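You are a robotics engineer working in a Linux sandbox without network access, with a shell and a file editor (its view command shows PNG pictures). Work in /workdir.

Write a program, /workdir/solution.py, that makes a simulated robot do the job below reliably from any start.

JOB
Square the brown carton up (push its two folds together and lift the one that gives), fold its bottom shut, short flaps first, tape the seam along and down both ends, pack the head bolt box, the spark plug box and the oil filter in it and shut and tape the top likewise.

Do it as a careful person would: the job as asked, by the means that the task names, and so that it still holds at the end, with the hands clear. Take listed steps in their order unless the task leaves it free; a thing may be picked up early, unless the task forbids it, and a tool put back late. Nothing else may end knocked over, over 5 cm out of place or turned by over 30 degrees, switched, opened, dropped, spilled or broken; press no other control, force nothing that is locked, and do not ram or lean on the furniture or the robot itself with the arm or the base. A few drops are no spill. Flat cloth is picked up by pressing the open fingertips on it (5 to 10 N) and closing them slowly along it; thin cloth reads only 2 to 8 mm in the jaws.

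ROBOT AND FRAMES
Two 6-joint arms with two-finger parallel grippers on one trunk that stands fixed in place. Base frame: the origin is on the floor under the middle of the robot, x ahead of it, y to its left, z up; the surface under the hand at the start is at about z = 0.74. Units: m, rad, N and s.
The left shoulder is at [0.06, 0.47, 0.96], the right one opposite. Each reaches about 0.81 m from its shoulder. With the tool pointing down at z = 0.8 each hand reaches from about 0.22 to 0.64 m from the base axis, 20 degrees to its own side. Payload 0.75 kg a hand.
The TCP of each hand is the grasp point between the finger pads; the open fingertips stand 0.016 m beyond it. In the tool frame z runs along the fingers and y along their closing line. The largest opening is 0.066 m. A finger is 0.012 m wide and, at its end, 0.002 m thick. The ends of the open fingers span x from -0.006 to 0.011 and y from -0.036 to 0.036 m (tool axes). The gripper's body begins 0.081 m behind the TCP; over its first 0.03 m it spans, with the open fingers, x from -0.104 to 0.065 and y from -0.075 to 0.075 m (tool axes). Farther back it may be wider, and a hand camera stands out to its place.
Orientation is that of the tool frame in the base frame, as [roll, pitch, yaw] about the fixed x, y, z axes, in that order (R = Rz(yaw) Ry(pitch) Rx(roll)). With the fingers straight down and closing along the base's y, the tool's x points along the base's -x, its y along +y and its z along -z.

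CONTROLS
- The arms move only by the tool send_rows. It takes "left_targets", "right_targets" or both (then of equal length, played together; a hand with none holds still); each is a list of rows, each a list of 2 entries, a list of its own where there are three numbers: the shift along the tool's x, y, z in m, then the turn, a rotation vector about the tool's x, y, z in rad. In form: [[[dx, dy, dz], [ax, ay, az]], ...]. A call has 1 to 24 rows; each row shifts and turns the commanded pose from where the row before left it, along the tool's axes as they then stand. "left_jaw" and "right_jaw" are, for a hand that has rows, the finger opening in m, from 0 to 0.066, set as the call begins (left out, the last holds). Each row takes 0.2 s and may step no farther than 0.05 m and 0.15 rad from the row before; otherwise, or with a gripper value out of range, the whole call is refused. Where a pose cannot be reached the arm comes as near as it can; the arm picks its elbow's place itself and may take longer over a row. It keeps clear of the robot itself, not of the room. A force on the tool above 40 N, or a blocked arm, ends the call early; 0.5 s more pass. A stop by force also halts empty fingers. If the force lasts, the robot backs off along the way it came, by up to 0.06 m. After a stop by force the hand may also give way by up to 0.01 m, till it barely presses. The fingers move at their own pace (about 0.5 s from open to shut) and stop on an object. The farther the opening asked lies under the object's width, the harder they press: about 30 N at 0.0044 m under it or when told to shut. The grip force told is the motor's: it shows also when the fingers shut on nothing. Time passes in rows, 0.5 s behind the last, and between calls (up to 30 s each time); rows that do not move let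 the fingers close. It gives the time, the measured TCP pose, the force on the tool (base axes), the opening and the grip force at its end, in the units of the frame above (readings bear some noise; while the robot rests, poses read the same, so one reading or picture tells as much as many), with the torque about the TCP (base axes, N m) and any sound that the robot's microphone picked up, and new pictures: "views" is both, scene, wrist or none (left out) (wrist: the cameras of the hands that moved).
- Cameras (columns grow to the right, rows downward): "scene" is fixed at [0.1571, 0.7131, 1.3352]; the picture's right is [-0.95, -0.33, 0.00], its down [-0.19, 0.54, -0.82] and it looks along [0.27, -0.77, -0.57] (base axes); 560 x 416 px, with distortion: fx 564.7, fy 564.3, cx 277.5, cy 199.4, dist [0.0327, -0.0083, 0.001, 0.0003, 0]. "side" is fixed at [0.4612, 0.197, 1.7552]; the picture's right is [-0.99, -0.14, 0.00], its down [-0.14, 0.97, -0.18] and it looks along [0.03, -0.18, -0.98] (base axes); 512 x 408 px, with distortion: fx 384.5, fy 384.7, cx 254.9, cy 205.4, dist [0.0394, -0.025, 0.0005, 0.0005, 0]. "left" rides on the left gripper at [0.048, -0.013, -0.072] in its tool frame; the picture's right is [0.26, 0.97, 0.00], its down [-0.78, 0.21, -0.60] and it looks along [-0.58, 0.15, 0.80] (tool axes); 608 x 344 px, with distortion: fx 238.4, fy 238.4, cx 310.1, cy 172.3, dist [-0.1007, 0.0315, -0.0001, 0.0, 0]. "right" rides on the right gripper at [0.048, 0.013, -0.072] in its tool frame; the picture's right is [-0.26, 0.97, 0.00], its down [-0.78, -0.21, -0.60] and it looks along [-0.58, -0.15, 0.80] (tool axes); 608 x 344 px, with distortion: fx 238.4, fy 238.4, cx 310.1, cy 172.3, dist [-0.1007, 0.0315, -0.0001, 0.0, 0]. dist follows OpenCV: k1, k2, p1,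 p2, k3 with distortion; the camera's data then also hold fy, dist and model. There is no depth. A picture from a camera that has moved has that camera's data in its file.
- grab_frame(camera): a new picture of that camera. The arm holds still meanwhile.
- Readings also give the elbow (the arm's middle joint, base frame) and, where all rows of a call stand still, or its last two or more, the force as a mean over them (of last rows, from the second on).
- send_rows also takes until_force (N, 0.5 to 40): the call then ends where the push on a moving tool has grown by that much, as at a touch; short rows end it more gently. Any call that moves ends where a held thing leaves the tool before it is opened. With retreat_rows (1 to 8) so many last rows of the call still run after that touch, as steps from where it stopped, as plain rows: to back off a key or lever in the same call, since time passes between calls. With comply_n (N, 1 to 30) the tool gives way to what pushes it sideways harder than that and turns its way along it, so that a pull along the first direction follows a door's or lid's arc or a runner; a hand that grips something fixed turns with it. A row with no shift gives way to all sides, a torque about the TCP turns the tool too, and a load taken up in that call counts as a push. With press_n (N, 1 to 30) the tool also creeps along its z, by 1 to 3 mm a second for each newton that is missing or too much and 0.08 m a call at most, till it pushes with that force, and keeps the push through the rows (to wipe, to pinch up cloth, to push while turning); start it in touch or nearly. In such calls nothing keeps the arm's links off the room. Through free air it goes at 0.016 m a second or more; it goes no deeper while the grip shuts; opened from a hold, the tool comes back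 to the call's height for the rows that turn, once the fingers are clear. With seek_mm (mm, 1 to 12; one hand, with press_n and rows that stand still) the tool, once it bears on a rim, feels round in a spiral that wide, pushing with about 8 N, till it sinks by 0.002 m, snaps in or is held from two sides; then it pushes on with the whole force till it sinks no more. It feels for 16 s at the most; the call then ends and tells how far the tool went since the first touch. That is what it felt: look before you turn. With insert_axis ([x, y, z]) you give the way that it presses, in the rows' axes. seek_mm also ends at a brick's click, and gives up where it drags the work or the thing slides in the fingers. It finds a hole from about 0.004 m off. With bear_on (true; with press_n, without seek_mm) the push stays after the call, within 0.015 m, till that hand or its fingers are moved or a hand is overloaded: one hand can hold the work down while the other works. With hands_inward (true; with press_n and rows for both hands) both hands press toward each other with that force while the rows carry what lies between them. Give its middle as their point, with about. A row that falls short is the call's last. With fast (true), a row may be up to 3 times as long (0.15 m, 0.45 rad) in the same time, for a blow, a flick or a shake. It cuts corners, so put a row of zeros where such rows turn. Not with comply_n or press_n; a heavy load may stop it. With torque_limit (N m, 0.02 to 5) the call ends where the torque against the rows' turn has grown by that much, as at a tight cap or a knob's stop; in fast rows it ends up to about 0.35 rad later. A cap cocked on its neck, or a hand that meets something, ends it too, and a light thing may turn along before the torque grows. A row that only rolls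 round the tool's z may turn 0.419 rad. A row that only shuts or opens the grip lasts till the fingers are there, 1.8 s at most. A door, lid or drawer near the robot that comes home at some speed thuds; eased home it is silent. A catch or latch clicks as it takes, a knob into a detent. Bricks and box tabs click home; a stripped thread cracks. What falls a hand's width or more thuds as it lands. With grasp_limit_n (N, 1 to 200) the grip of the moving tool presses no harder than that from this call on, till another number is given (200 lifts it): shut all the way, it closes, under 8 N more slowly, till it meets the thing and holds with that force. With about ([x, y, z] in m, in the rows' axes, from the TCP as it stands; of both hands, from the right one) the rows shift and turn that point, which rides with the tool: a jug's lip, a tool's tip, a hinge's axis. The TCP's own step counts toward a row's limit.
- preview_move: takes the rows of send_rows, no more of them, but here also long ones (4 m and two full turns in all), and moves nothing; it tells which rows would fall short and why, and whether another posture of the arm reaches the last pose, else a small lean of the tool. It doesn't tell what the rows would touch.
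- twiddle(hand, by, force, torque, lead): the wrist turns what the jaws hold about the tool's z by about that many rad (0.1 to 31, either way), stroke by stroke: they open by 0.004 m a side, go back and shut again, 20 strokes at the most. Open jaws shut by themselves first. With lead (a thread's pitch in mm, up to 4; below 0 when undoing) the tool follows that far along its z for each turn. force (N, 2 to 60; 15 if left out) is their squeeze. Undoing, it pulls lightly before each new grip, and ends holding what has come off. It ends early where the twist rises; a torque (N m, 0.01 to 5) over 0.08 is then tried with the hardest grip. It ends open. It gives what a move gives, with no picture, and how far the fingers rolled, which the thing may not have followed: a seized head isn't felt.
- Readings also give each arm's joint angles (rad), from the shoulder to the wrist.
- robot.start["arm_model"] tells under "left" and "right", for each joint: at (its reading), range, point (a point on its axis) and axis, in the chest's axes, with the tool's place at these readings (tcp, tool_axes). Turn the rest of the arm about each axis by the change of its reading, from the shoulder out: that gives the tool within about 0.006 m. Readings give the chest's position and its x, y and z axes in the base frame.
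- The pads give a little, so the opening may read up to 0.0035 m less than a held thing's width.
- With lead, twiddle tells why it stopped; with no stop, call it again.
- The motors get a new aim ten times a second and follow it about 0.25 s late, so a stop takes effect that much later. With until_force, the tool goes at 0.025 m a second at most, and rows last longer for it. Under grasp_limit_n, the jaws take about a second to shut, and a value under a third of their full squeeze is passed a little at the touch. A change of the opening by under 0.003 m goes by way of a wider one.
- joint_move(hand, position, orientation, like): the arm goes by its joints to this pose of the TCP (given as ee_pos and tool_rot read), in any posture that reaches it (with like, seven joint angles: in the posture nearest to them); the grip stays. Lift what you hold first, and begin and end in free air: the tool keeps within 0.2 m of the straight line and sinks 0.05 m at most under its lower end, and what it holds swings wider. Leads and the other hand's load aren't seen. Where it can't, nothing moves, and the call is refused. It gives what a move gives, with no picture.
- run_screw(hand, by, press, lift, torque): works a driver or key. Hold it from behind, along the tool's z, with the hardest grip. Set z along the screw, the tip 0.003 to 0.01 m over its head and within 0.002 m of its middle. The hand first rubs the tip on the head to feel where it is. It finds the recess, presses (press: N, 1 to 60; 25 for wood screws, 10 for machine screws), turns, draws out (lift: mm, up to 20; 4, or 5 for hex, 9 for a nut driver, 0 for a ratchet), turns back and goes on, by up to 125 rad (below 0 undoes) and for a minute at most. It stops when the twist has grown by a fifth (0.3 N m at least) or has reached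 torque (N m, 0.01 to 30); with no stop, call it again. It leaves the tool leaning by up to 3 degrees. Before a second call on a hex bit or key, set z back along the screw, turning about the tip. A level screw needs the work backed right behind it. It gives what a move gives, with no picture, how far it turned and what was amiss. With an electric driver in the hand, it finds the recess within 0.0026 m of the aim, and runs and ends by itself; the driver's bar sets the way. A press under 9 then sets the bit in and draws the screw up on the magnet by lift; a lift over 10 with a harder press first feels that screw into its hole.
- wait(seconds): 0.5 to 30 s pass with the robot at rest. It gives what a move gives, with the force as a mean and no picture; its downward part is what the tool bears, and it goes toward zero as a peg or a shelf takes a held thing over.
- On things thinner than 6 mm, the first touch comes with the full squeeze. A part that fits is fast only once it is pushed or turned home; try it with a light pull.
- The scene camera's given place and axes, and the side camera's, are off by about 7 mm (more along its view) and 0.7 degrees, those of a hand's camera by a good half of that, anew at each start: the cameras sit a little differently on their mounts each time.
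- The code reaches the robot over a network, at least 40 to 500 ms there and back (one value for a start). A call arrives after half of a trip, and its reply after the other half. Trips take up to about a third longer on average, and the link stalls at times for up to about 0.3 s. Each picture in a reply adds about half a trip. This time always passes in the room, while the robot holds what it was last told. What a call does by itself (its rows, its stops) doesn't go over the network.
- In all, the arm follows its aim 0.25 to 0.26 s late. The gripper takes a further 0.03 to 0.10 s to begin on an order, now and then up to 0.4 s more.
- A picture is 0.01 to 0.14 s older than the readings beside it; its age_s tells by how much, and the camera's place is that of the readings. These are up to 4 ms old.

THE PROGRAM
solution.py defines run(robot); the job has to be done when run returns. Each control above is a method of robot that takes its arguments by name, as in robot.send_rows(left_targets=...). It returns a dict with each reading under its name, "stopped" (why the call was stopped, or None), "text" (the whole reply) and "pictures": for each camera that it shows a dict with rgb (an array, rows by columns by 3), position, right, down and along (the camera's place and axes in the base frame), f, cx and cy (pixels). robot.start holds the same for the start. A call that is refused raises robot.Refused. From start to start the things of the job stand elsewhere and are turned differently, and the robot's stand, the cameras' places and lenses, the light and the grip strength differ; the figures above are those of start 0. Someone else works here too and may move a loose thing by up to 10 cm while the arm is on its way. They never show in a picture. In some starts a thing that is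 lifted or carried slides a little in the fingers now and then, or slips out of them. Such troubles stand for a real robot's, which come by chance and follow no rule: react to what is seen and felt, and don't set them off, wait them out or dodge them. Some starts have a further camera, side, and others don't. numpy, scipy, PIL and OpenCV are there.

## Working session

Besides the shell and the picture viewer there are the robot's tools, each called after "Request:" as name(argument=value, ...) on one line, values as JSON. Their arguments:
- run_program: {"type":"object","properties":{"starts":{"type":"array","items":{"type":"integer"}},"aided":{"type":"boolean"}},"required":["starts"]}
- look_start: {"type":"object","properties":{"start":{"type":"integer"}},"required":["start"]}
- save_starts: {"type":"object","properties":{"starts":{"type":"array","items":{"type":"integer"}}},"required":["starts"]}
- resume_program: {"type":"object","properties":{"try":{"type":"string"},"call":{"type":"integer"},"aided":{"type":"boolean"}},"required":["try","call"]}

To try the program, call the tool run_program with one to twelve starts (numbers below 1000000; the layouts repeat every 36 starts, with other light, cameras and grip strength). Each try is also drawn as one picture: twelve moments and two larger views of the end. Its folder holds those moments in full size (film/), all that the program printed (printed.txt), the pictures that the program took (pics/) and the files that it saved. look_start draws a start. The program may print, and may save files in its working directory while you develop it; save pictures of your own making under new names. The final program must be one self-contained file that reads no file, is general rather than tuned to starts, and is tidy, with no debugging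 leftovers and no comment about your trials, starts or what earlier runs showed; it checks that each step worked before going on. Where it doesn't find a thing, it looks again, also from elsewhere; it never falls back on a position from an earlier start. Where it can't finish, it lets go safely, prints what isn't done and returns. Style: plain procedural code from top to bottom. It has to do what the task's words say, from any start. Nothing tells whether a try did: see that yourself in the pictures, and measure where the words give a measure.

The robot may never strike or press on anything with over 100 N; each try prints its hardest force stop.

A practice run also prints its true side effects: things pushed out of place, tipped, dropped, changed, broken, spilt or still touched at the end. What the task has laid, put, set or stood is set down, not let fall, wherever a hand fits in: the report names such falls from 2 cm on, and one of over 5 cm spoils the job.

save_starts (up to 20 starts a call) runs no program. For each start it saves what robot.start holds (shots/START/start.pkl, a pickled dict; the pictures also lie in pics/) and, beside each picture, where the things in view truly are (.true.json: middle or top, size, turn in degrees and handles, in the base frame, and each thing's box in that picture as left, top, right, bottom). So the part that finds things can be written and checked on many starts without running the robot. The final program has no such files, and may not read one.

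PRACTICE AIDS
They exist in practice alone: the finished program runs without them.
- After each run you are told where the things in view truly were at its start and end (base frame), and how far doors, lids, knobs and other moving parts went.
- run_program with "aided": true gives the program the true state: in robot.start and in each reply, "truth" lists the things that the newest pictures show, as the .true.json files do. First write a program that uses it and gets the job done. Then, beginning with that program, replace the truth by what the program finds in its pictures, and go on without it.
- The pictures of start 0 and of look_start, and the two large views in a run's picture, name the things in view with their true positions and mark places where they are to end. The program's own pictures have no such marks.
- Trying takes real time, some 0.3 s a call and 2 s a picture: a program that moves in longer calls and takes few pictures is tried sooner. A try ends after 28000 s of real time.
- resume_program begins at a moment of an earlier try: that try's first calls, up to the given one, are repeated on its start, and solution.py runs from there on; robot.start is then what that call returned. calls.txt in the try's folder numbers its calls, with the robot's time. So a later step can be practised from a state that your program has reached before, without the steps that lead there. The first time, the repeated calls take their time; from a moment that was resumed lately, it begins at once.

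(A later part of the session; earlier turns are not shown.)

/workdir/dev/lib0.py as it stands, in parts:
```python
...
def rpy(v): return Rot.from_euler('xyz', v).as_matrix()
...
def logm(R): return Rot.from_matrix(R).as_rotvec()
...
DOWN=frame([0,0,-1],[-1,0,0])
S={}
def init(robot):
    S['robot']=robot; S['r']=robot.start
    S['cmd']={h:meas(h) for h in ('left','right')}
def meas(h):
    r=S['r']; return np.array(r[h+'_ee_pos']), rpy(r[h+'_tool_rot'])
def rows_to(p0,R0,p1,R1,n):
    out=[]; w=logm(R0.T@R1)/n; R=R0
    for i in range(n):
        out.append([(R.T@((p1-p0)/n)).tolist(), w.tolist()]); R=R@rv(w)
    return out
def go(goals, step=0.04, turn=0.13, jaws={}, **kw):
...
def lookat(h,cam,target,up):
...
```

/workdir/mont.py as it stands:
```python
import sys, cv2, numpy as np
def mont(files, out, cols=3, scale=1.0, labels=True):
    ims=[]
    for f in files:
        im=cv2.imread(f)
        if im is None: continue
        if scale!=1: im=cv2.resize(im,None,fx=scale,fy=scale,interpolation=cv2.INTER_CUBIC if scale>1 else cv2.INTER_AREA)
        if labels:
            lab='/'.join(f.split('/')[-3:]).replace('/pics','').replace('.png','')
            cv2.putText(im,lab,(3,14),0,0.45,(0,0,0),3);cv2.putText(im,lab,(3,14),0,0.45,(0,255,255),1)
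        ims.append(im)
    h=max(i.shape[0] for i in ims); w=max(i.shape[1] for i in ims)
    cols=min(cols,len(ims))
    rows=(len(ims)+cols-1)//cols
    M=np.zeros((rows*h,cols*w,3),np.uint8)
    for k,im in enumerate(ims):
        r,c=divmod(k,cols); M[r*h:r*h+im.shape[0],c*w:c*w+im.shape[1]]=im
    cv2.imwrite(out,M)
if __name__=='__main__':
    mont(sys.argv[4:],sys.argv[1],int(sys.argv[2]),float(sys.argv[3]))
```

```bash
cd /workdir; ls -R runs/003_start3 | head -60; cat runs/003_start3/calls.txt | cut -c1-200; head -c 2500 runs/003_start3/printed.txt; python3 mont.py v/a.png 3 1.1 runs/003_start3/pics/*right.png
```

```text
runs/003_start3:
calls.txt
film
film.png
pics
printed.txt
solution.py

runs/003_start3/film:
00_0s.png
01_0s.png
02_2s.png
03_2s.png
04_8s.png
05_8s.png
06_16s.png
07_16s.png
08_22s.png
09_22s.png
10_24s.png
11_24s.png

runs/003_start3/pics:
000_left.json
000_left.png
000_right.json
000_right.png
000_scene.json
000_scene.png
000_side.json
000_side.png
001_right.json
001_right.png
001_scene.json
001_scene.png
002_right.json
002_right.png
003_right.json
003_right.png
004_right.json
004_right.png
006_right.json
006_right.png
008_right.json
008_right.png
010_right.json
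010_right.png
012_right.json
012_right.png
014_right.json
014_right.png
1 2.0 s send_rows
2 3.4 s send_rows
3 4.6 s send_rows
4 8.0 s send_rows
5 9.1 s send_rows
6 12.4 s send_rows
7 15.6 s send_rows
8 16.9 s send_rows
9 20.2 s send_rows
10 22.0 s send_rows
11 23.7 s send_rows
right t 2.0 cmd [ 0.42 -0.47  0.9 ] err [1.1 5.4 5.4] rot [ 0.5 -0.8  0.4] F [2.4, 0.3, 5.9] gap 0.066
clock: 2.0
left_ee_pos: [0.3218, 0.1498, 1.053]
left_tool_rot: [3.131, -0.005, 3.14]
left_ft_force: [0.0, 1.7, -1.1]
left_wrist_torque: [-0.14, -0.05, -0.02]
left_finger_gap: 0.066
left_gripper_force: 0.1
left_joint angles: [0.887, 0.192, 0.0, 1.346, -0.002, 1.614, 0.883]
left_elbow: [0.1331, 0.38, 1.243]
right_ee_pos: [0.4211, -0.4646, 0.9054]
right_tool_rot: [3.133, 0.014, -3.135]
right_ft_force: [2.4, 0.3, 5.9]
right_wrist_torque: [-0.07, 0.23, -0.03]
right_finger_gap: 0.066
right_gripper_force: 0.0
right_joint angles: [0.01, 0.122, 0.0, 1.953, 0.01, 1.052, -0.003]
right_elbow: [0.1558, -0.469, 1.2501]
right joints allow a turn about the tool's z of: [2.967, -2.967]
chest position: [-0.0002, -0.0001, 0.9599]
chest axes: [[1.0, 0.0, 0.0], [0.0, 1.0, 0.0], [0.0, 0.0, 1.0]]
dict_keys(['stopped', 'text', 'clock', 'left_ee_pos', 'left_tool_rot', 'left_ft_force', 'left_wrist_torque', 'left_finger_gap', 'left_gripper_force', 'left_joint angles', 'left_elbow', 'right_ee_pos', 'right_tool_rot', 'right_ft_force', 'right_wrist_torque', 'right_finger_gap', 'right_gripper_force', 'right_joint angles', 'right_elbow', "right joints allow a turn about the tool's z of", 'chest position', 'chest axes', 'truth', 'pictures'])
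[{'name': 'brown carton', 'centre': [0.384, -0.124, 0.742], 'size': [0.22, 0.101, 0.004], 'yaw': -86.0, 'tilt': 0, 'foot_top_z': [0.74, 0.743]}, {'name': 'head bolt box', 'centre': [0.62, 0.177, 0.763], 'size': [0.138, 0.04, 0.03], 'yaw': -93.0, 'tilt': 0, 'foot_top_z': [0.748, 0.778]}, {'name': 'brown carton inside', 'top': [0.34, -0.127, 0.818], 'size': [0.208, 0.138], 'yaw': -86.0}, {'name': 'spark plug box', 'centre': [0.54, 0.18, 0.761], 'size': [0.09, 0.048, 0.026], 'yaw': -93.0, 'tilt': 0, 'foot_top_z': [0.748, 0.774]}, {'name': 'oil filter', 'centre': [0.461, 0.184, 0.775], 'size': [0.056, 0.056, 0.054], 'yaw': -93.0, 'tilt': 0, 'foot_top_z': [0.748, 0.802]}, {'name': 'red tape gun', 'centre': [0.512, -0.472, 0.769], 'size': [0.307, 0.125, 0.058], 'yaw': -2.0, 'tilt': 0, 'foot_top_z': [0.74, 0.798], 'handles': [[0.418, -0.486, 0.769]]}, {'name': 'brown carton right wall', 'centre': [0.397, -0.309, 0.744], 'moves': 'turns', 'axis': [-1.0, -0.07, 0.0], 'pivot': [0.392, -0.234, 0.743], 'now': 2.0, 'shut_open': [90.0, 0.0]}, {'name': 'brown carton right top flap', 'centre': [0.482, -0.303, 0.744], 'handles': [[0.512, -0.301, 0.744]], 'moves': 'tu
```

View /workdir/v/a.png

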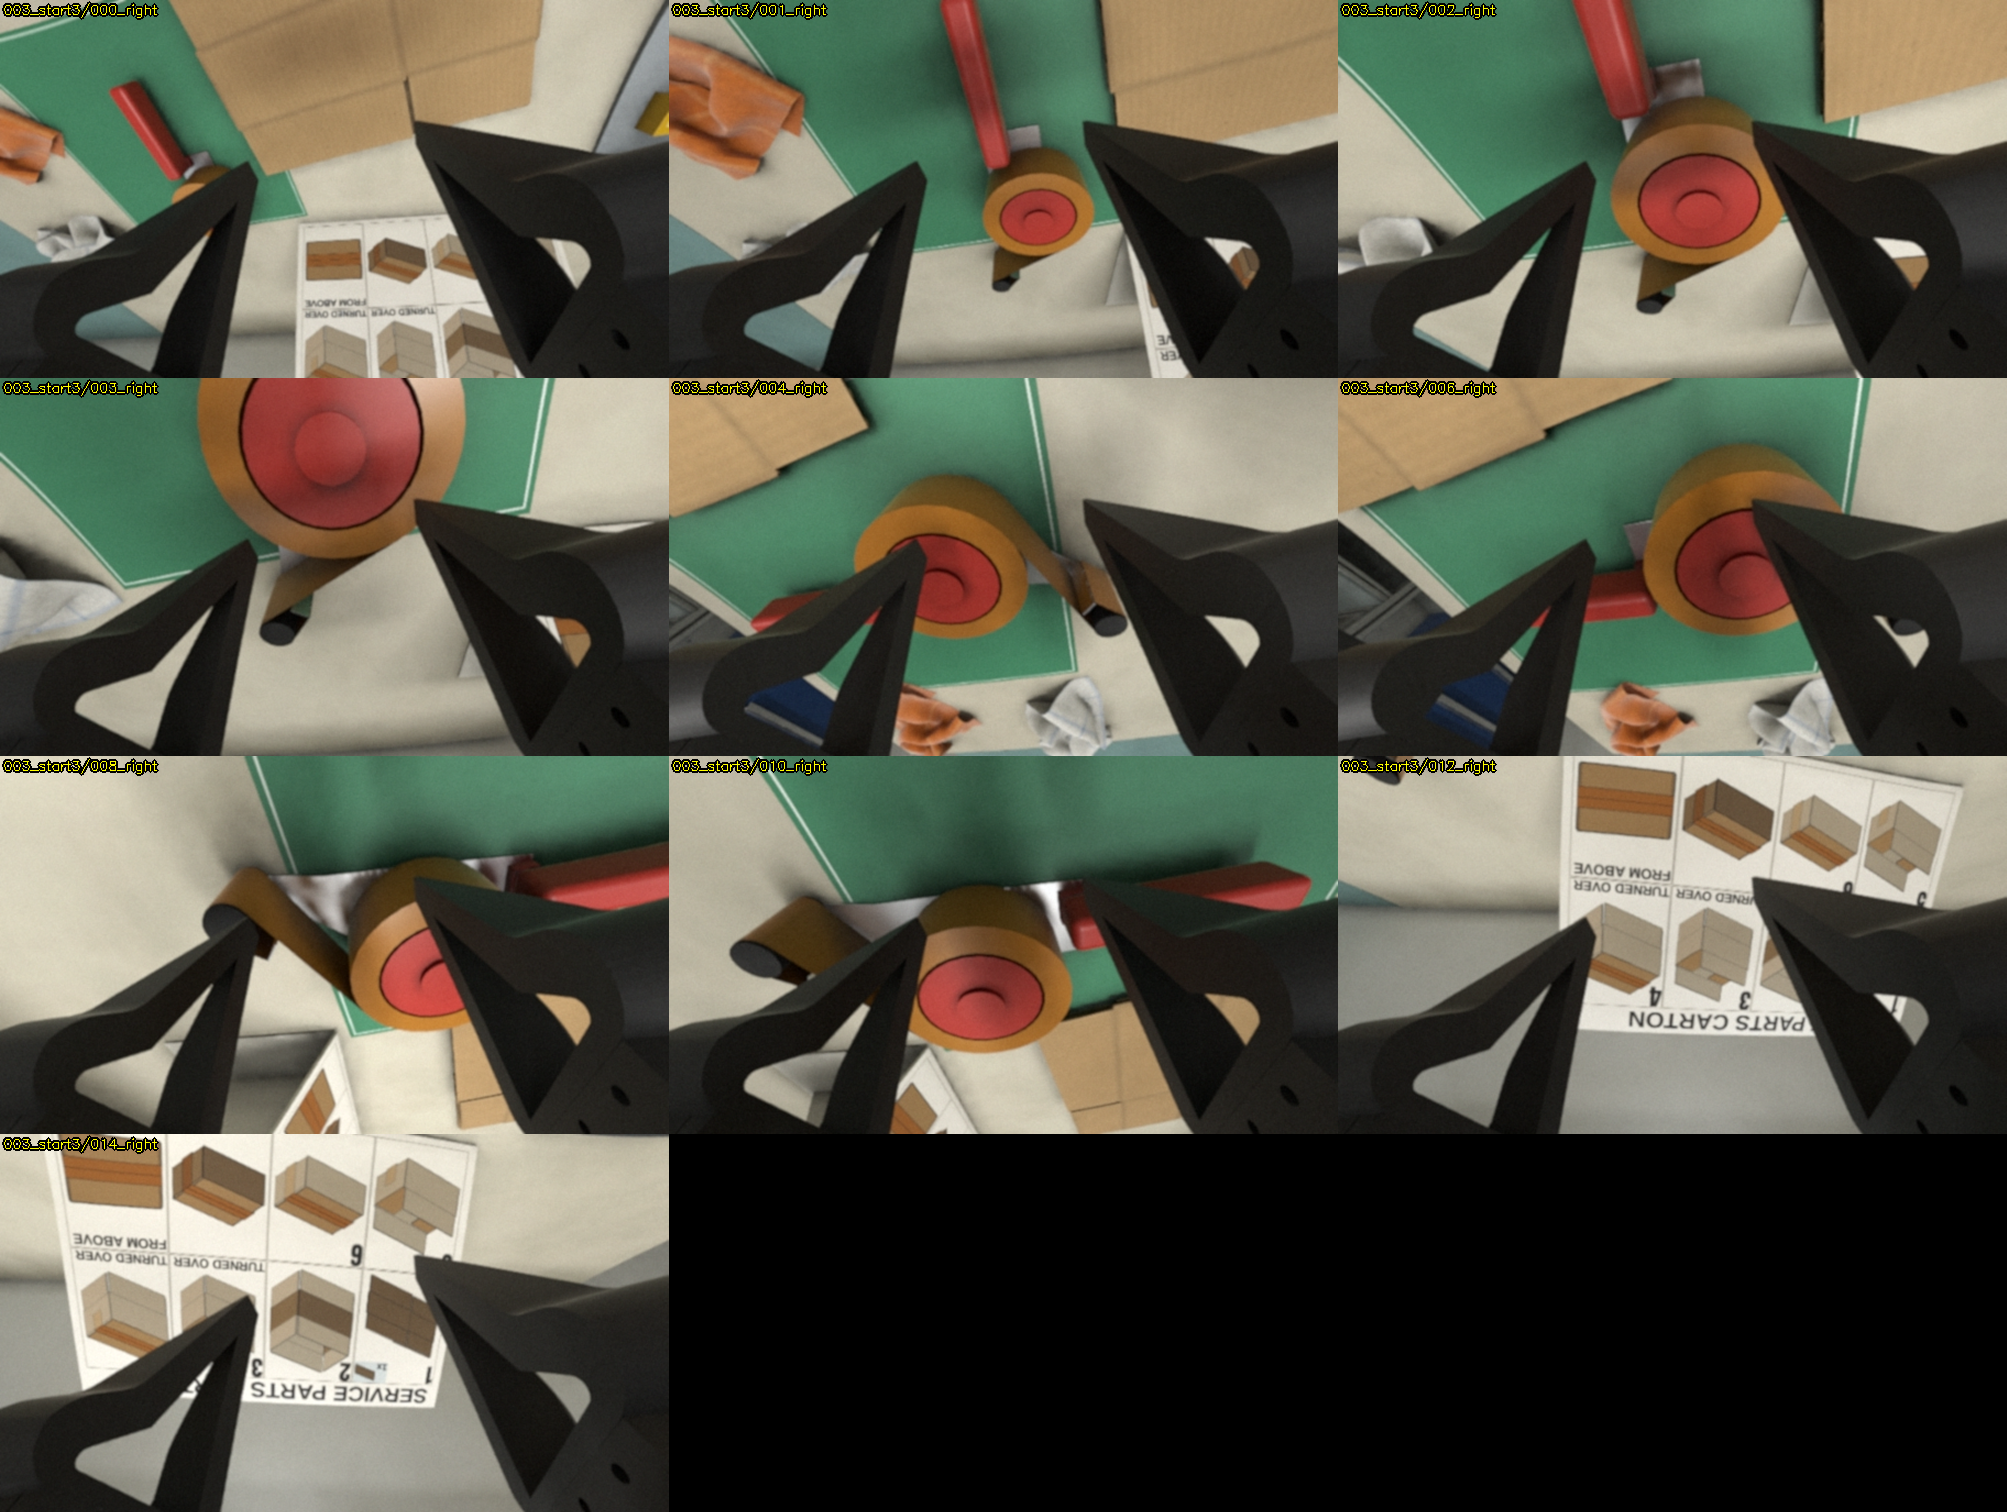

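View /workdir/runs/003_start3/film.png

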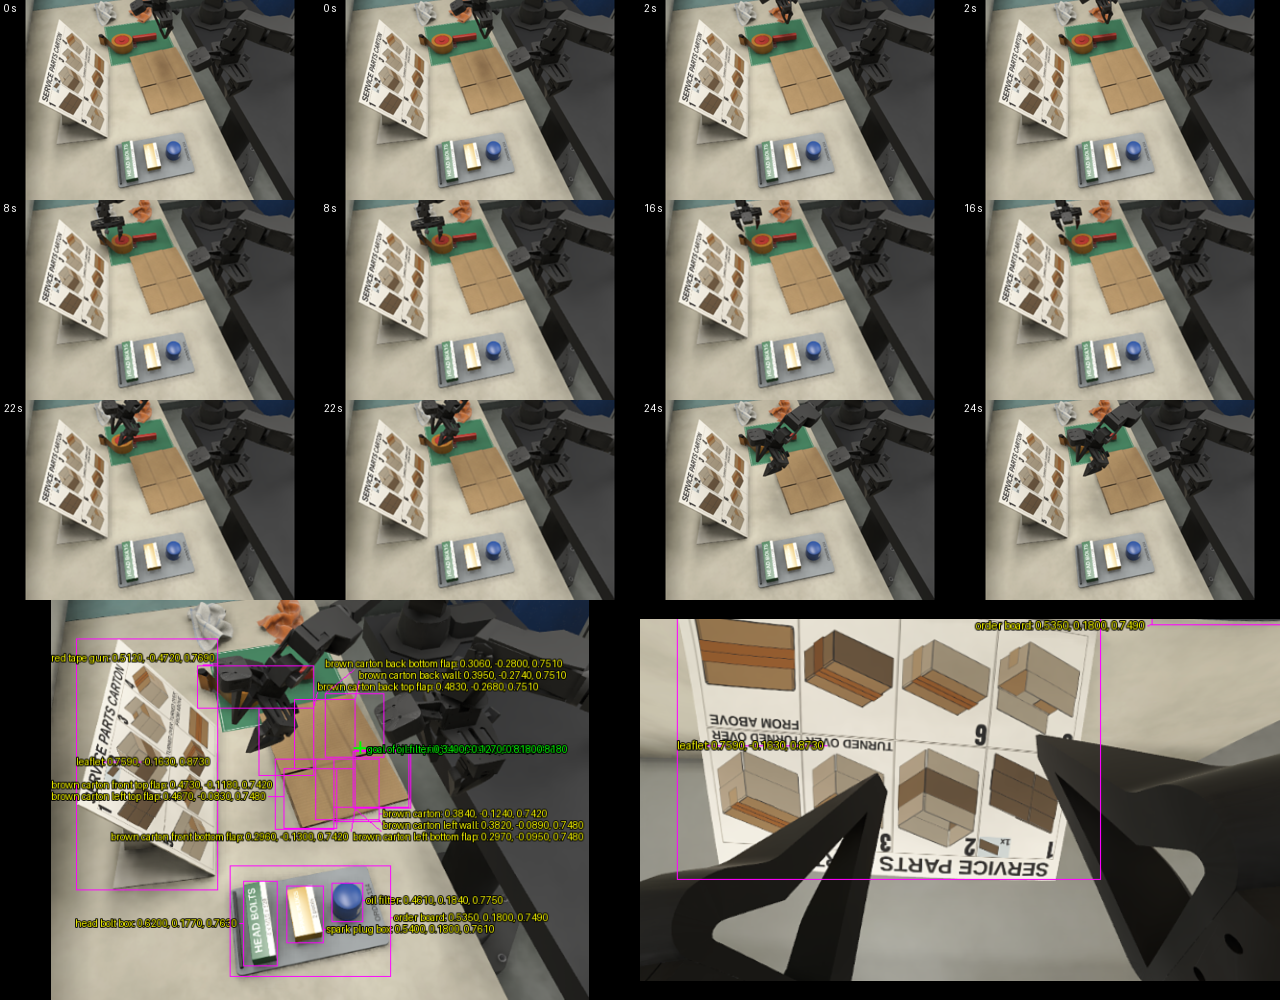

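```bash
cd /workdir; cat > dev/e1.py <<'E'
def run(robot):
    init(robot)
    r=go({'right':([0.42,-0.45,0.92],DOWN)},views='wrist')
    g=[t for t in r['truth'] if t['name']=='red tape gun'][0]
    print(g)
    c=np.array(g['centre']); a=np.radians(g['yaw']); ex=np.array([np.cos(a),np.sin(a),0]); ey=np.array([-np.sin(a),np.cos(a),0]); ez=np.array([0,0,1.])
    head=c+0.135*ex-0.035*ey
    go({'right':lookat('right',c+0.09*ex+0.22*ez-0.02*ey,c+0.1*ex-0.02*ey,ex)},views='wrist')
    go({'right':lookat('right',head+0.14*ez+0.01*ex,head+0.02*ex,ex)},views='wrist')
    go({'right':lookat('right',head+0.11*ez+0.07*ey+0.0*ex,head+0.03*ez,-ey)},views='wrist')
    go({'right':([0.52,-0.42,0.92],DOWN)})
    go({'right':lookat('right',head+0.11*ez-0.07*ey+0.01*ex,head+0.03*ez,ey)},views='wrist')
    go({'right':lookat('right',c+0.14*ez-0.12*ey-0.04*ex,c+0.03*ez-0.04*ex,ey)},views='wrist')
    go({'right':([0.50,-0.40,0.95],DOWN)},views='none')
    L=np.array([0.75,-0.10,0.87])
    for dy in (-0.14,-0.02,0.10):
        go({'right':lookat('right',[0.56,L[1]+dy,1.02],[0.75,L[1]+dy,0.94],[0,0,1])},views='wrist')
E
cat dev/lib0.py dev/e1.py > solution.py
```

```text
(no output)
```

Request:
run_program(starts=[0], aided=true)

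```text
start 0: the program ran to its end; ended at 24 s after 11 calls; force stops 0; side effects: none; picture: runs/004_start0/film.png
truly, at the start (base frame, m): brown carton middle [0.434, -0.055, 0.742], turned -100.0 degrees; head bolt box middle [0.543, 0.262, 0.763], turned -105.0 degrees; brown carton inside top [0.39, -0.047, 0.818], turned -100.0 degrees; spark plug box middle [0.465, 0.282, 0.761], turned -105.0 degrees; oil filter middle [0.389, 0.302, 0.775], turned -105.0 degrees; order board middle [0.46, 0.283, 0.749], turned -105.0 degrees; brown carton back bottom flap middle [0.321, -0.187, 0.751], turned to 0.0 degrees (shut 90.0, open 0.0); brown carton front bottom flap middle [0.346, -0.039, 0.742], turned to 0.0 degrees (shut 90.0, open 0.0); brown carton left bottom flap middle [0.356, -0.005, 0.748], turned to 0.0 degrees (shut 90.0, open 0.0); brown carton back wall middle [0.408, -0.202, 0.751], turned to 178.0 degrees (shut 90.0, open 0.0); brown carton left wall middle [0.44, -0.02, 0.748], turned to 2.0 degrees (shut 90.0, open 0.0); brown carton back top flap middle [0.496, -0.217, 0.751], turned to 0.0 degrees (shut 90.0, open 0.0); brown carton left top flap middle [0.524, -0.035, 0.748], turned to 0.0 degrees (shut 90.0, open 0.0); brown carton front top flap middle [0.521, -0.07, 0.742], turned to 0.0 degrees (shut 90.0, open 0.0)
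truly, at the end (base frame, m): brown carton middle [0.434, -0.055, 0.742], turned -100.0 degrees; head bolt box middle [0.543, 0.262, 0.763], turned -105.0 degrees; brown carton inside top [0.39, -0.047, 0.818], turned -100.0 degrees; spark plug box middle [0.465, 0.282, 0.761], turned -105.0 degrees; oil filter middle [0.389, 0.302, 0.775], turned -105.0 degrees; order board middle [0.46, 0.283, 0.749], turned -105.0 degrees; leaflet middle [0.766, -0.135, 0.873], turned -88.0 degrees; brown carton back top flap middle [0.496, -0.217, 0.751], turned to 0.0 degrees (shut 90.0, open 0.0); brown carton front top flap middle [0.521, -0.07, 0.742], turned to 0.0 degrees (shut 90.0, open 0.0); brown carton left top flap middle [0.524, -0.035, 0.748], turned to 0.0 degrees (shut 90.0, open 0.0); brown carton left bottom flap middle [0.356, -0.005, 0.748], turned to 0.0 degrees (shut 90.0, open 0.0); brown carton back wall middle [0.408, -0.202, 0.751], turned to 178.0 degrees (shut 90.0, open 0.0); brown carton left wall middle [0.44, -0.02, 0.748], turned to 2.0 degrees (shut 90.0, open 0.0); brown carton front bottom flap middle [0.346, -0.039, 0.742], turned to 0.0 degrees (shut 90.0, open 0.0); red tape gun middle [0.447, -0.394, 0.769], turned 0.0 degrees; brown carton back bottom flap middle [0.321, -0.187, 0.751], turned to 0.0 degrees (shut 90.0, open 0.0)
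truly, parts that move: brown carton back bottom flap turns from 90 (shut) to 0 (open) degrees: 0 at the start, 0 to 0 on the way, 0 at the end; brown carton front bottom flap turns from 90 (shut) to 0 (open) degrees: 0 at the start, 0 to 0 on the way, 0 at the end; brown carton left bottom flap turns from 90 (shut) to 0 (open) degrees: 0 at the start, 0 to 0 on the way, 0 at the end; brown carton back wall turns from 90 (shut) to 0 (open) degrees: 178 at the start, 178 to 178 on the way, 178 at the end; brown carton left wall turns from 90 (shut) to 0 (open) degrees: 2 at the start, 2 to 2 on the way, 2 at the end; brown carton back top flap turns from 90 (shut) to 0 (open) degrees: 0 at the start, 0 to 0 on the way, 0 at the end; brown carton left top flap turns from 90 (shut) to 0 (open) degrees: 0 at the start, 0 to 0 on the way, 0 at the end; brown carton front top flap turns from 90 (shut) to 0 (open) degrees: 0 at the start, 0 to 0 on the way, 0 at the end
right t 2.8 cmd [ 0.42 -0.45  0.92] err [-3.6  3.6  0.1] rot [1.  0.5 0.1] F [-7.4, 0.1, -0.3] gap 0.066
{'name': 'red tape gun', 'centre': [0.447, -0.394, 0.769], 'size': [0.307, 0.125, 0.058], 'yaw': 0.0, 'tilt': 0, 'foot_top_z': [0.74, 0.798], 'handles': [[0.354, -0.411, 0.769]]}
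right t 4.6 cmd [ 0.5376 -0.4146  0.9015] err [-3.2  0.3 -2. ] rot [ 0.9  0.  -0.3] F [-20.1, -1.4, -0.9] gap 0.066
right t 5.4 cmd [ 0.5949 -0.4296  0.8215] err [-60.   15.6  78.4] rot [ 1.   1.6 -0.2] F [-23.4, -2.4, -1.6] gap 0.066
right t 8.6 cmd [ 0.5814 -0.4141  0.811 ] err [-60.8  15.7  64.9] rot [ 1.   3.5 -0.1] F [14.9, 2.7, -2.2] gap 0.066
right t 11.4 cmd [ 0.52 -0.42  0.92] err [-54.7  16.1  68.8] rot [ 0.9  2.5 -0.2] F [11.2, 2.0, -0.2] gap 0.066
right t 14.9 cmd [ 0.5841 -0.4442  0.8112] err [-62.9  18.3  78.5] rot [ 1.   1.6 -0.4] F [-15.4, -0.3, -1.1] gap 0.066
right t 16.5 cmd [ 0.4076 -0.4518  0.8474] err [-57.7  16.9  78.4] rot [ 1.   2.3 -0. ] F [9.6, -0.3, -0.7] gap 0.066
right t 20.1 cmd [ 0.5  -0.4   0.95] err [-59.   12.7  80.1] rot [1.2 1.5 0.1] F [-10.3, -2.9, -5.3] gap 0.066
right t 22.1 cmd [ 0.6393 -0.2406  0.983 ] err [-57.9  11.   79.2] rot [ 0.9  2.  -0.2] F [-14.4, -9.4, -5.6] gap 0.066
right t 23.3 cmd [ 0.6393 -0.1206  0.983 ] err [-57.1 -21.6  79.2] rot [ 0.8  1.7 -0.4] F [-9.3, -7.6, -3.8] gap 0.066
right t 24.1 cmd [ 6.393e-01 -6.000e-04  9.830e-01] err [ -57.2 -139.9   78.9] rot [ 0.8  1.7 -0.3] F [-7.9, -6.1, -2.9] gap 0.066
```

```bash
cd /workdir; ls runs/004_start0/pics/*right.png; cat > dev/kin.py <<'E'
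SHOULDER={'left':np.array([0.06,0.47,0.96]),'right':np.array([0.06,-0.47,0.96])}
UP,FORE,HAND,BEND=0.30594,0.30,0.20,0.1974
LO=np.array([-3.054,-1.815,0.035,-3.054,-1.8326,-3.054]); HI=np.array([3.054,1.2217,3.1067,3.054,2.199,3.054])
def Rz(a): c,s=np.cos(a),np.sin(a); return np.array([[c,-s,0],[s,c,0],[0,0,1.]])
def Ry(a): c,s=np.cos(a),np.sin(a); return np.array([[c,0,s],[0,1,0],[-s,0,c]])
def Rx(a): c,s=np.cos(a),np.sin(a); return np.array([[1.,0,0],[0,c,-s],[0,s,c]])
def fk(h,q):
    s=1 if h=='right' else -1
    A=Rz(s*q[0]); e=SHOULDER[h]+A@Ry(q[1]+BEND)[:,2]*UP
    F=A@Ry(q[1]+q[2]); w=e+F[:,2]*FORE
    R=F@Rz(s*q[3])@Ry(q[4])@Rz(s*q[5])
    return w+R[:,2]*HAND,R,e,w
def ik(h,p,R,flip=False):
    s=1 if h=='right' else -1
    d=np.asarray(p)-R[:,2]*HAND-SHOULDER[h]; L=np.linalg.norm(d)
    az=np.arctan2(d[1],d[0]); r=np.hypot(d[0],d[1])
    c=(L*L-UP*UP-FORE*FORE)/(2*UP*FORE)
    if abs(c)>1: return None
    el=np.arccos(c); a=np.arctan2(r,d[2])-np.arctan2(FORE*np.sin(el),UP+FORE*np.cos(el))
    M=(Rz(az)@Ry(a+el)).T@R
    q5=np.arccos(np.clip(M[2,2],-1,1)); q4=np.arctan2(M[1,2],M[0,2]); q6=np.arctan2(M[2,1],-M[2,0])
    if flip: q5=-q5; q4=q4-np.sign(q4)*np.pi; q6=q6-np.sign(q6)*np.pi
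    return np.array([s*az,a-BEND,el+BEND,s*q4,q5,s*q6])
E
python3 - <<'E'
exec(open('dev/lib0.py').read()); exec(open('dev/kin.py').read())
import pickle
for s in range(4):
    St=pickle.load(open(f'shots/{s}/start.pkl','rb'))
    for h in ('left','right'):
        q=np.array(St[h+'_joint angles'])[[0,1,3,4,5,6]]
        p,R,e,w=fk(h,q); print(np.round(p-St[h+'_ee_pos'],4),np.round(logm(R.T@rpy(St[h+'_tool_rot'])),3),np.round(ik(h,St[h+'_ee_pos'],rpy(St[h+'_tool_rot']))-q,3))
E
python3 - <<'E'
import cv2,numpy as np
ims=[cv2.imread(f'/workdir/runs/004_start0/pics/{n}_right.png') for n in ('002','003','004','007','008','010')]
print([i is not None for i in ims])
E
python3 mont.py v/a.png 3 1.1 runs/004_start0/pics/*right.png
```

```text
runs/004_start0/pics/000_right.png
runs/004_start0/pics/001_right.png
runs/004_start0/pics/002_right.png
runs/004_start0/pics/003_right.png
runs/004_start0/pics/005_right.png
runs/004_start0/pics/008_right.png
runs/004_start0/pics/009_right.png
runs/004_start0/pics/012_right.png
runs/004_start0/pics/014_right.png
runs/004_start0/pics/015_right.png
[ 0.0003 -0.0004 -0.0009] [ 0.001 -0.003 -0.001] [ 0.    -0.004  0.002 -0.001 -0.001  0.002]
[ 0.0004  0.0002 -0.0007] [ 0.    -0.002  0.   ] [ 0.001 -0.002  0.    -0.002  0.     0.002]
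[ 0.0005 -0.0003 -0.0003] [ 0.001 -0.002 -0.002] [ 0.001 -0.003  0.003 -0.    -0.002  0.003]
[-0.0002  0.0003 -0.0005] [-0.    -0.001  0.001] [-0.    -0.001  0.001 -0.001  0.     0.001]
[ 0.0003 -0.0004 -0.0003] [-0.001  0.001 -0.001] [-0.    -0.001  0.     0.001  0.002  0.001]
[ 0.0001  0.0007 -0.0011] [-0.    -0.001  0.002] [-0.    -0.003  0.    -0.001  0.002  0.002]
[ 0.0005  0.     -0.0003] [ 0.    -0.    -0.002] [ 0.001 -0.001  0.001 -0.     0.     0.003]
[-0.0001 -0.0002 -0.0005] [ 0.    -0.002  0.   ] [ 0.001 -0.001 -0.001 -0.001 -0.     0.001]
[True, True, False, False, True, False][ WARN:0@0.026] global loadsave.cpp:275 findDecoder imread_('/workdir/runs/004_start0/pics/004_right.png'): can't open/read file: check file path/integrity
[ WARN:0@0.026] global loadsave.cpp:275 findDecoder imread_('/workdir/runs/004_start0/pics/007_right.png'): can't open/read file: check file path/integrity
[ WARN:0@0.033] global loadsave.cpp:275 findDecoder imread_('/workdir/runs/004_start0/pics/010_right.png'): can't open/read file: check file path/integrity
```

View /workdir/v/a.png

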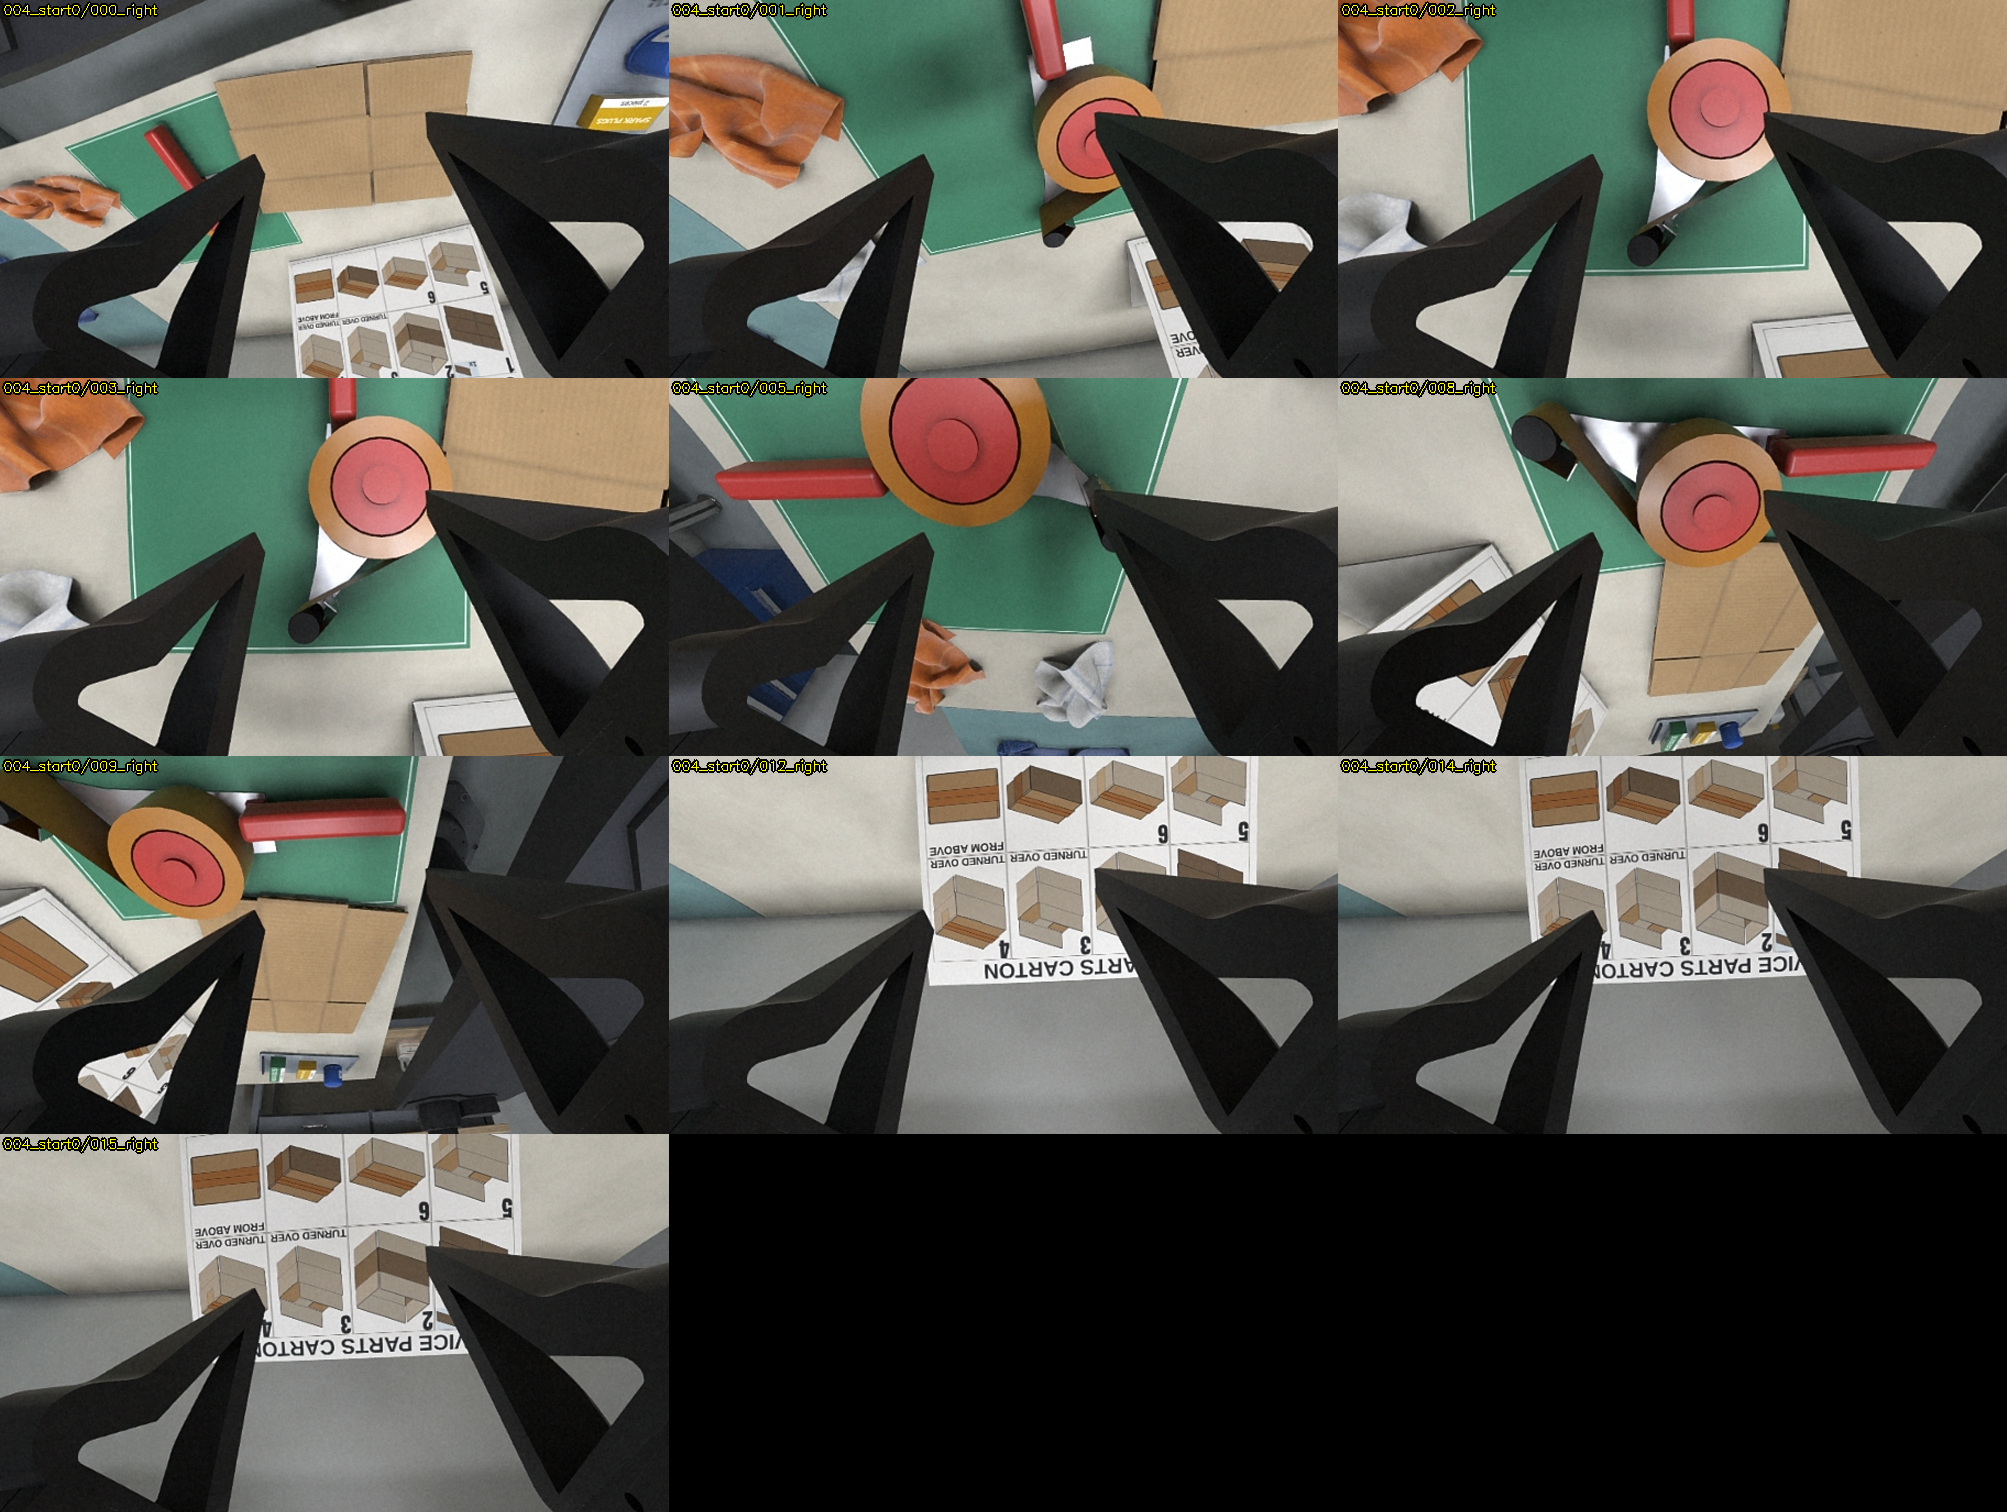

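```bash
cd /workdir; python3 - <<'E'
import cv2,numpy as np
def crop(f,x0,y0,x1,y1,s,rot=False):
    im=cv2.imread(f)[y0:y1,x0:x1]
    im=(255*(im/255.)**0.7).astype(np.uint8)
    if rot: im=im[::-1,::-1]
    return cv2.resize(im,None,fx=s,fy=s,interpolation=cv2.INTER_CUBIC)
P='runs/004_start0/pics/'
a=crop(P+'003_right.png',240,140,360,260,5)
b=crop(P+'008_right.png',145,10,265,130,5)
c=crop('runs/003_start3/pics/004_right.png',310,130,430,250,5)
d=crop(P+'015_right.png',160,0,480,210,3,True)
e=crop('runs/003_start3/pics/014_right.png',40,0,440,250,2.1,True)
M=np.zeros((1240,1810,3),np.uint8)
M[:600,:1800]=np.hstack([a,b,c]); M[600:600+d.shape[0],:d.shape[1]]=d; M[600:600+e.shape[0],960:960+e.shape[1]]=e
cv2.imwrite('v/a.png',M)
E
```

```text
(no output)
```

View /workdir/v/a.png

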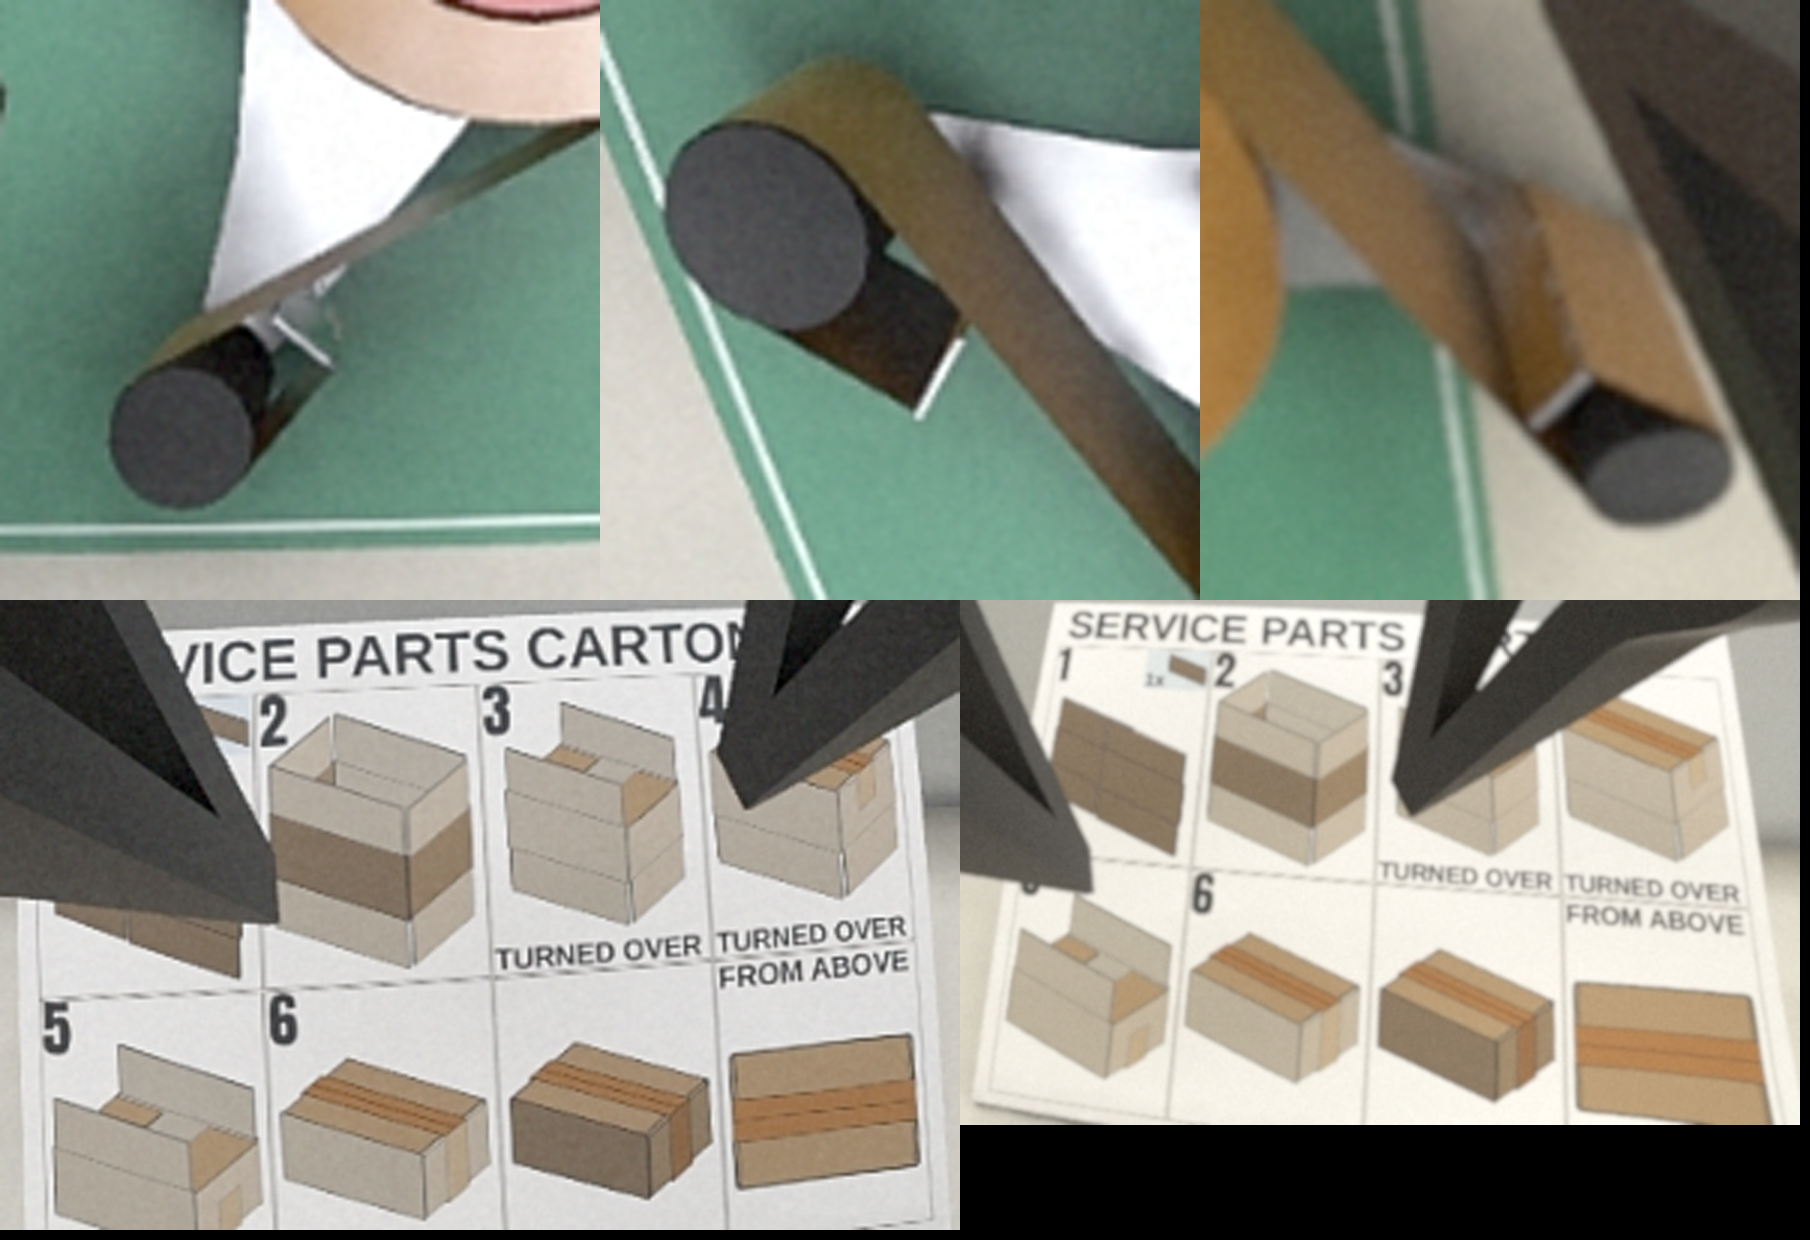

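```bash
cd /workdir; cat > dev/lib1.py <<'E'
EX,EY,EZ=np.eye(3)
TABLE=0.74
def A(*v): return np.array(v,float)
def rad(d): return np.radians(d)
def path(ways, step=0.04, turn=0.12, jaws={}, quiet=False, **kw):
    """ways: {hand: [(p,R),...]} equal-length waypoint lists"""
    robot=S['robot']; rows={h:[] for h in ways}; cur={h:S['cmd'][h] for h in ways}
    for k in range(len(next(iter(ways.values())))):
        n=1
        for h in ways:
            p,R=ways[h][k]; p0,R0=cur[h]
            n=max(n,int(np.ceil(np.linalg.norm(np.array(p)-p0)/step-1e-6)),int(np.ceil(np.linalg.norm(logm(R0.T@R))/turn-1e-6)))
            q=ik(h,p,R)
            if q is None: print('UNREACHABLE',h,np.round(p,3))
        for h in ways:
            p,R=ways[h][k]; rows[h]+=rows_to(*cur[h],np.array(p,float),R,n); cur[h]=(np.array(p,float),R)
    n=len(next(iter(rows.values())))
    for i in range(0,n,24):
        a={h+'_targets':rows[h][i:i+24] for h in rows}
        for h in jaws: a[h+'_jaw']=jaws[h]
        k2=dict(kw)
        if i+24<n: k2.pop('views',None)
        r=robot.send_rows(**a,**k2); S['r']=r
        extra=[l for l in r['text'].split('\n') if not l.startswith(('left_','right_','clock','chest','right joints','left joints'))]
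        if extra: print('TEXT',extra)
        if r['stopped']: print('STOP',r['stopped']); break
    for h in ways:
        p,R=cur[h]
        S['cmd'][h]=(p,R) if not r['stopped'] else meas(h)
        m=meas(h)
        if not quiet: print(h[0],'t',r['clock'],'at',np.round(m[0],3),'err',np.round((m[0]-p)*1000).astype(int),'rot',np.round(np.degrees(logm(m[1]@R.T)),1),'F',r[h+'_ft_force'],'gap',r[h+'_finger_gap'])
    return r
def go(goals,**kw): return path({h:[g] for h,g in goals.items()},**kw)
def settle(goals,n=1,**kw):
    for i in range(n):
        new={}
        for h,(p,R) in goals.items():
            pm,Rm=meas(h); pc,Rc=S['cmd'][h]
            new[h]=(pc+p-pm,R@Rm.T@Rc)
        r=go(new,**kw)
    return r
def shift(h,d): return (S['cmd'][h][0]+d,S['cmd'][h][1])
TR={}
def truth(r=None):
    r=r or S['r']
    for t in r.get('truth') or []: TR[t['name']]=t
    return TR
def snap(cam='side',tag=''):
    r=S['robot'].grab_frame(camera=cam); T={t['name']:t for t in r.get('truth') or []}; TR.update(T)
    c=T.get('brown carton',{})
    print('##',tag,c.get('centre'),c.get('yaw'),c.get('tilt'),{n[13:].replace(' flap','').replace('bottom','B').replace('top','T'):t['now'] for n,t in sorted(T.items()) if 'now' in t})
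    for n,t in T.items():
        if 'tape' in n and S.get('gunlog'): print('   ',t)
    return r
def tool(az,el,spin=0):
    """tool pointing at azimuth az, el degrees below level; spin 0: camera underneath/behind, fingers closing level"""
    return Rz(rad(az))@Ry(rad(90+el))@Rz(rad(spin))
def tip(p,R): return (np.array(p)-0.016*R[:,2],R)
E
cat > dev/e2.py <<'E'
def run(robot):
    init(robot); T=truth(); c=T['brown carton']
    yaw=c['yaw']; u=Rz(rad(yaw))[:,0]; v=Rz(rad(yaw))[:,1]; o=A(*c['centre'][:2],TABLE)
    P=lambda a,b,z: o+a*u+b*v+z*EZ
    RL=tool(yaw+15,45); RR=tool(yaw+180-10,55)
    go({'left':tip(P(-0.125,0,0.06),RL),'right':tip(P(0.272,0,0.08),RR)},jaws={'left':0,'right':0})
    g={'left':tip(P(-0.125,0,0.015),RL),'right':tip(P(0.275,0,0.015),RR)}
    go(g); settle(g)
    go({'left':shift('left',-0.017*EZ),'right':shift('right',-0.017*EZ)},step=0.005,views='both')
    go({'left':shift('left',0.013*u),'right':shift('right',-0.017*u)},step=0.005,views='scene'); snap()
    off=S['cmd']['right'][0]-tip(P(0.258,0,-0.002),RR)[0]
    go({'right':shift('right',-0.006*u)},step=0.003); snap()
    go({'right':shift('right',-0.004*u+0.02*EZ)},step=0.004); snap('scene')
    for a in (20,40,60,90):
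        pts=[]
        for b in np.arange(a-15,a+1,5):
            p=P(0.11+0.135*np.cos(rad(b)),0,0.135*np.sin(rad(b)))
            pts.append(tip(p,RR))
        path({'right':pts},step=0.015); snap('scene',a)
    go({'right':shift('right',0.09*u+0.02*EZ)},step=0.02); snap('scene','released')
    robot.wait(seconds=5); snap('side','5s')
E
cat dev/lib0.py dev/kin.py dev/lib1.py dev/e2.py > solution.py
```

```text
(no output)
```

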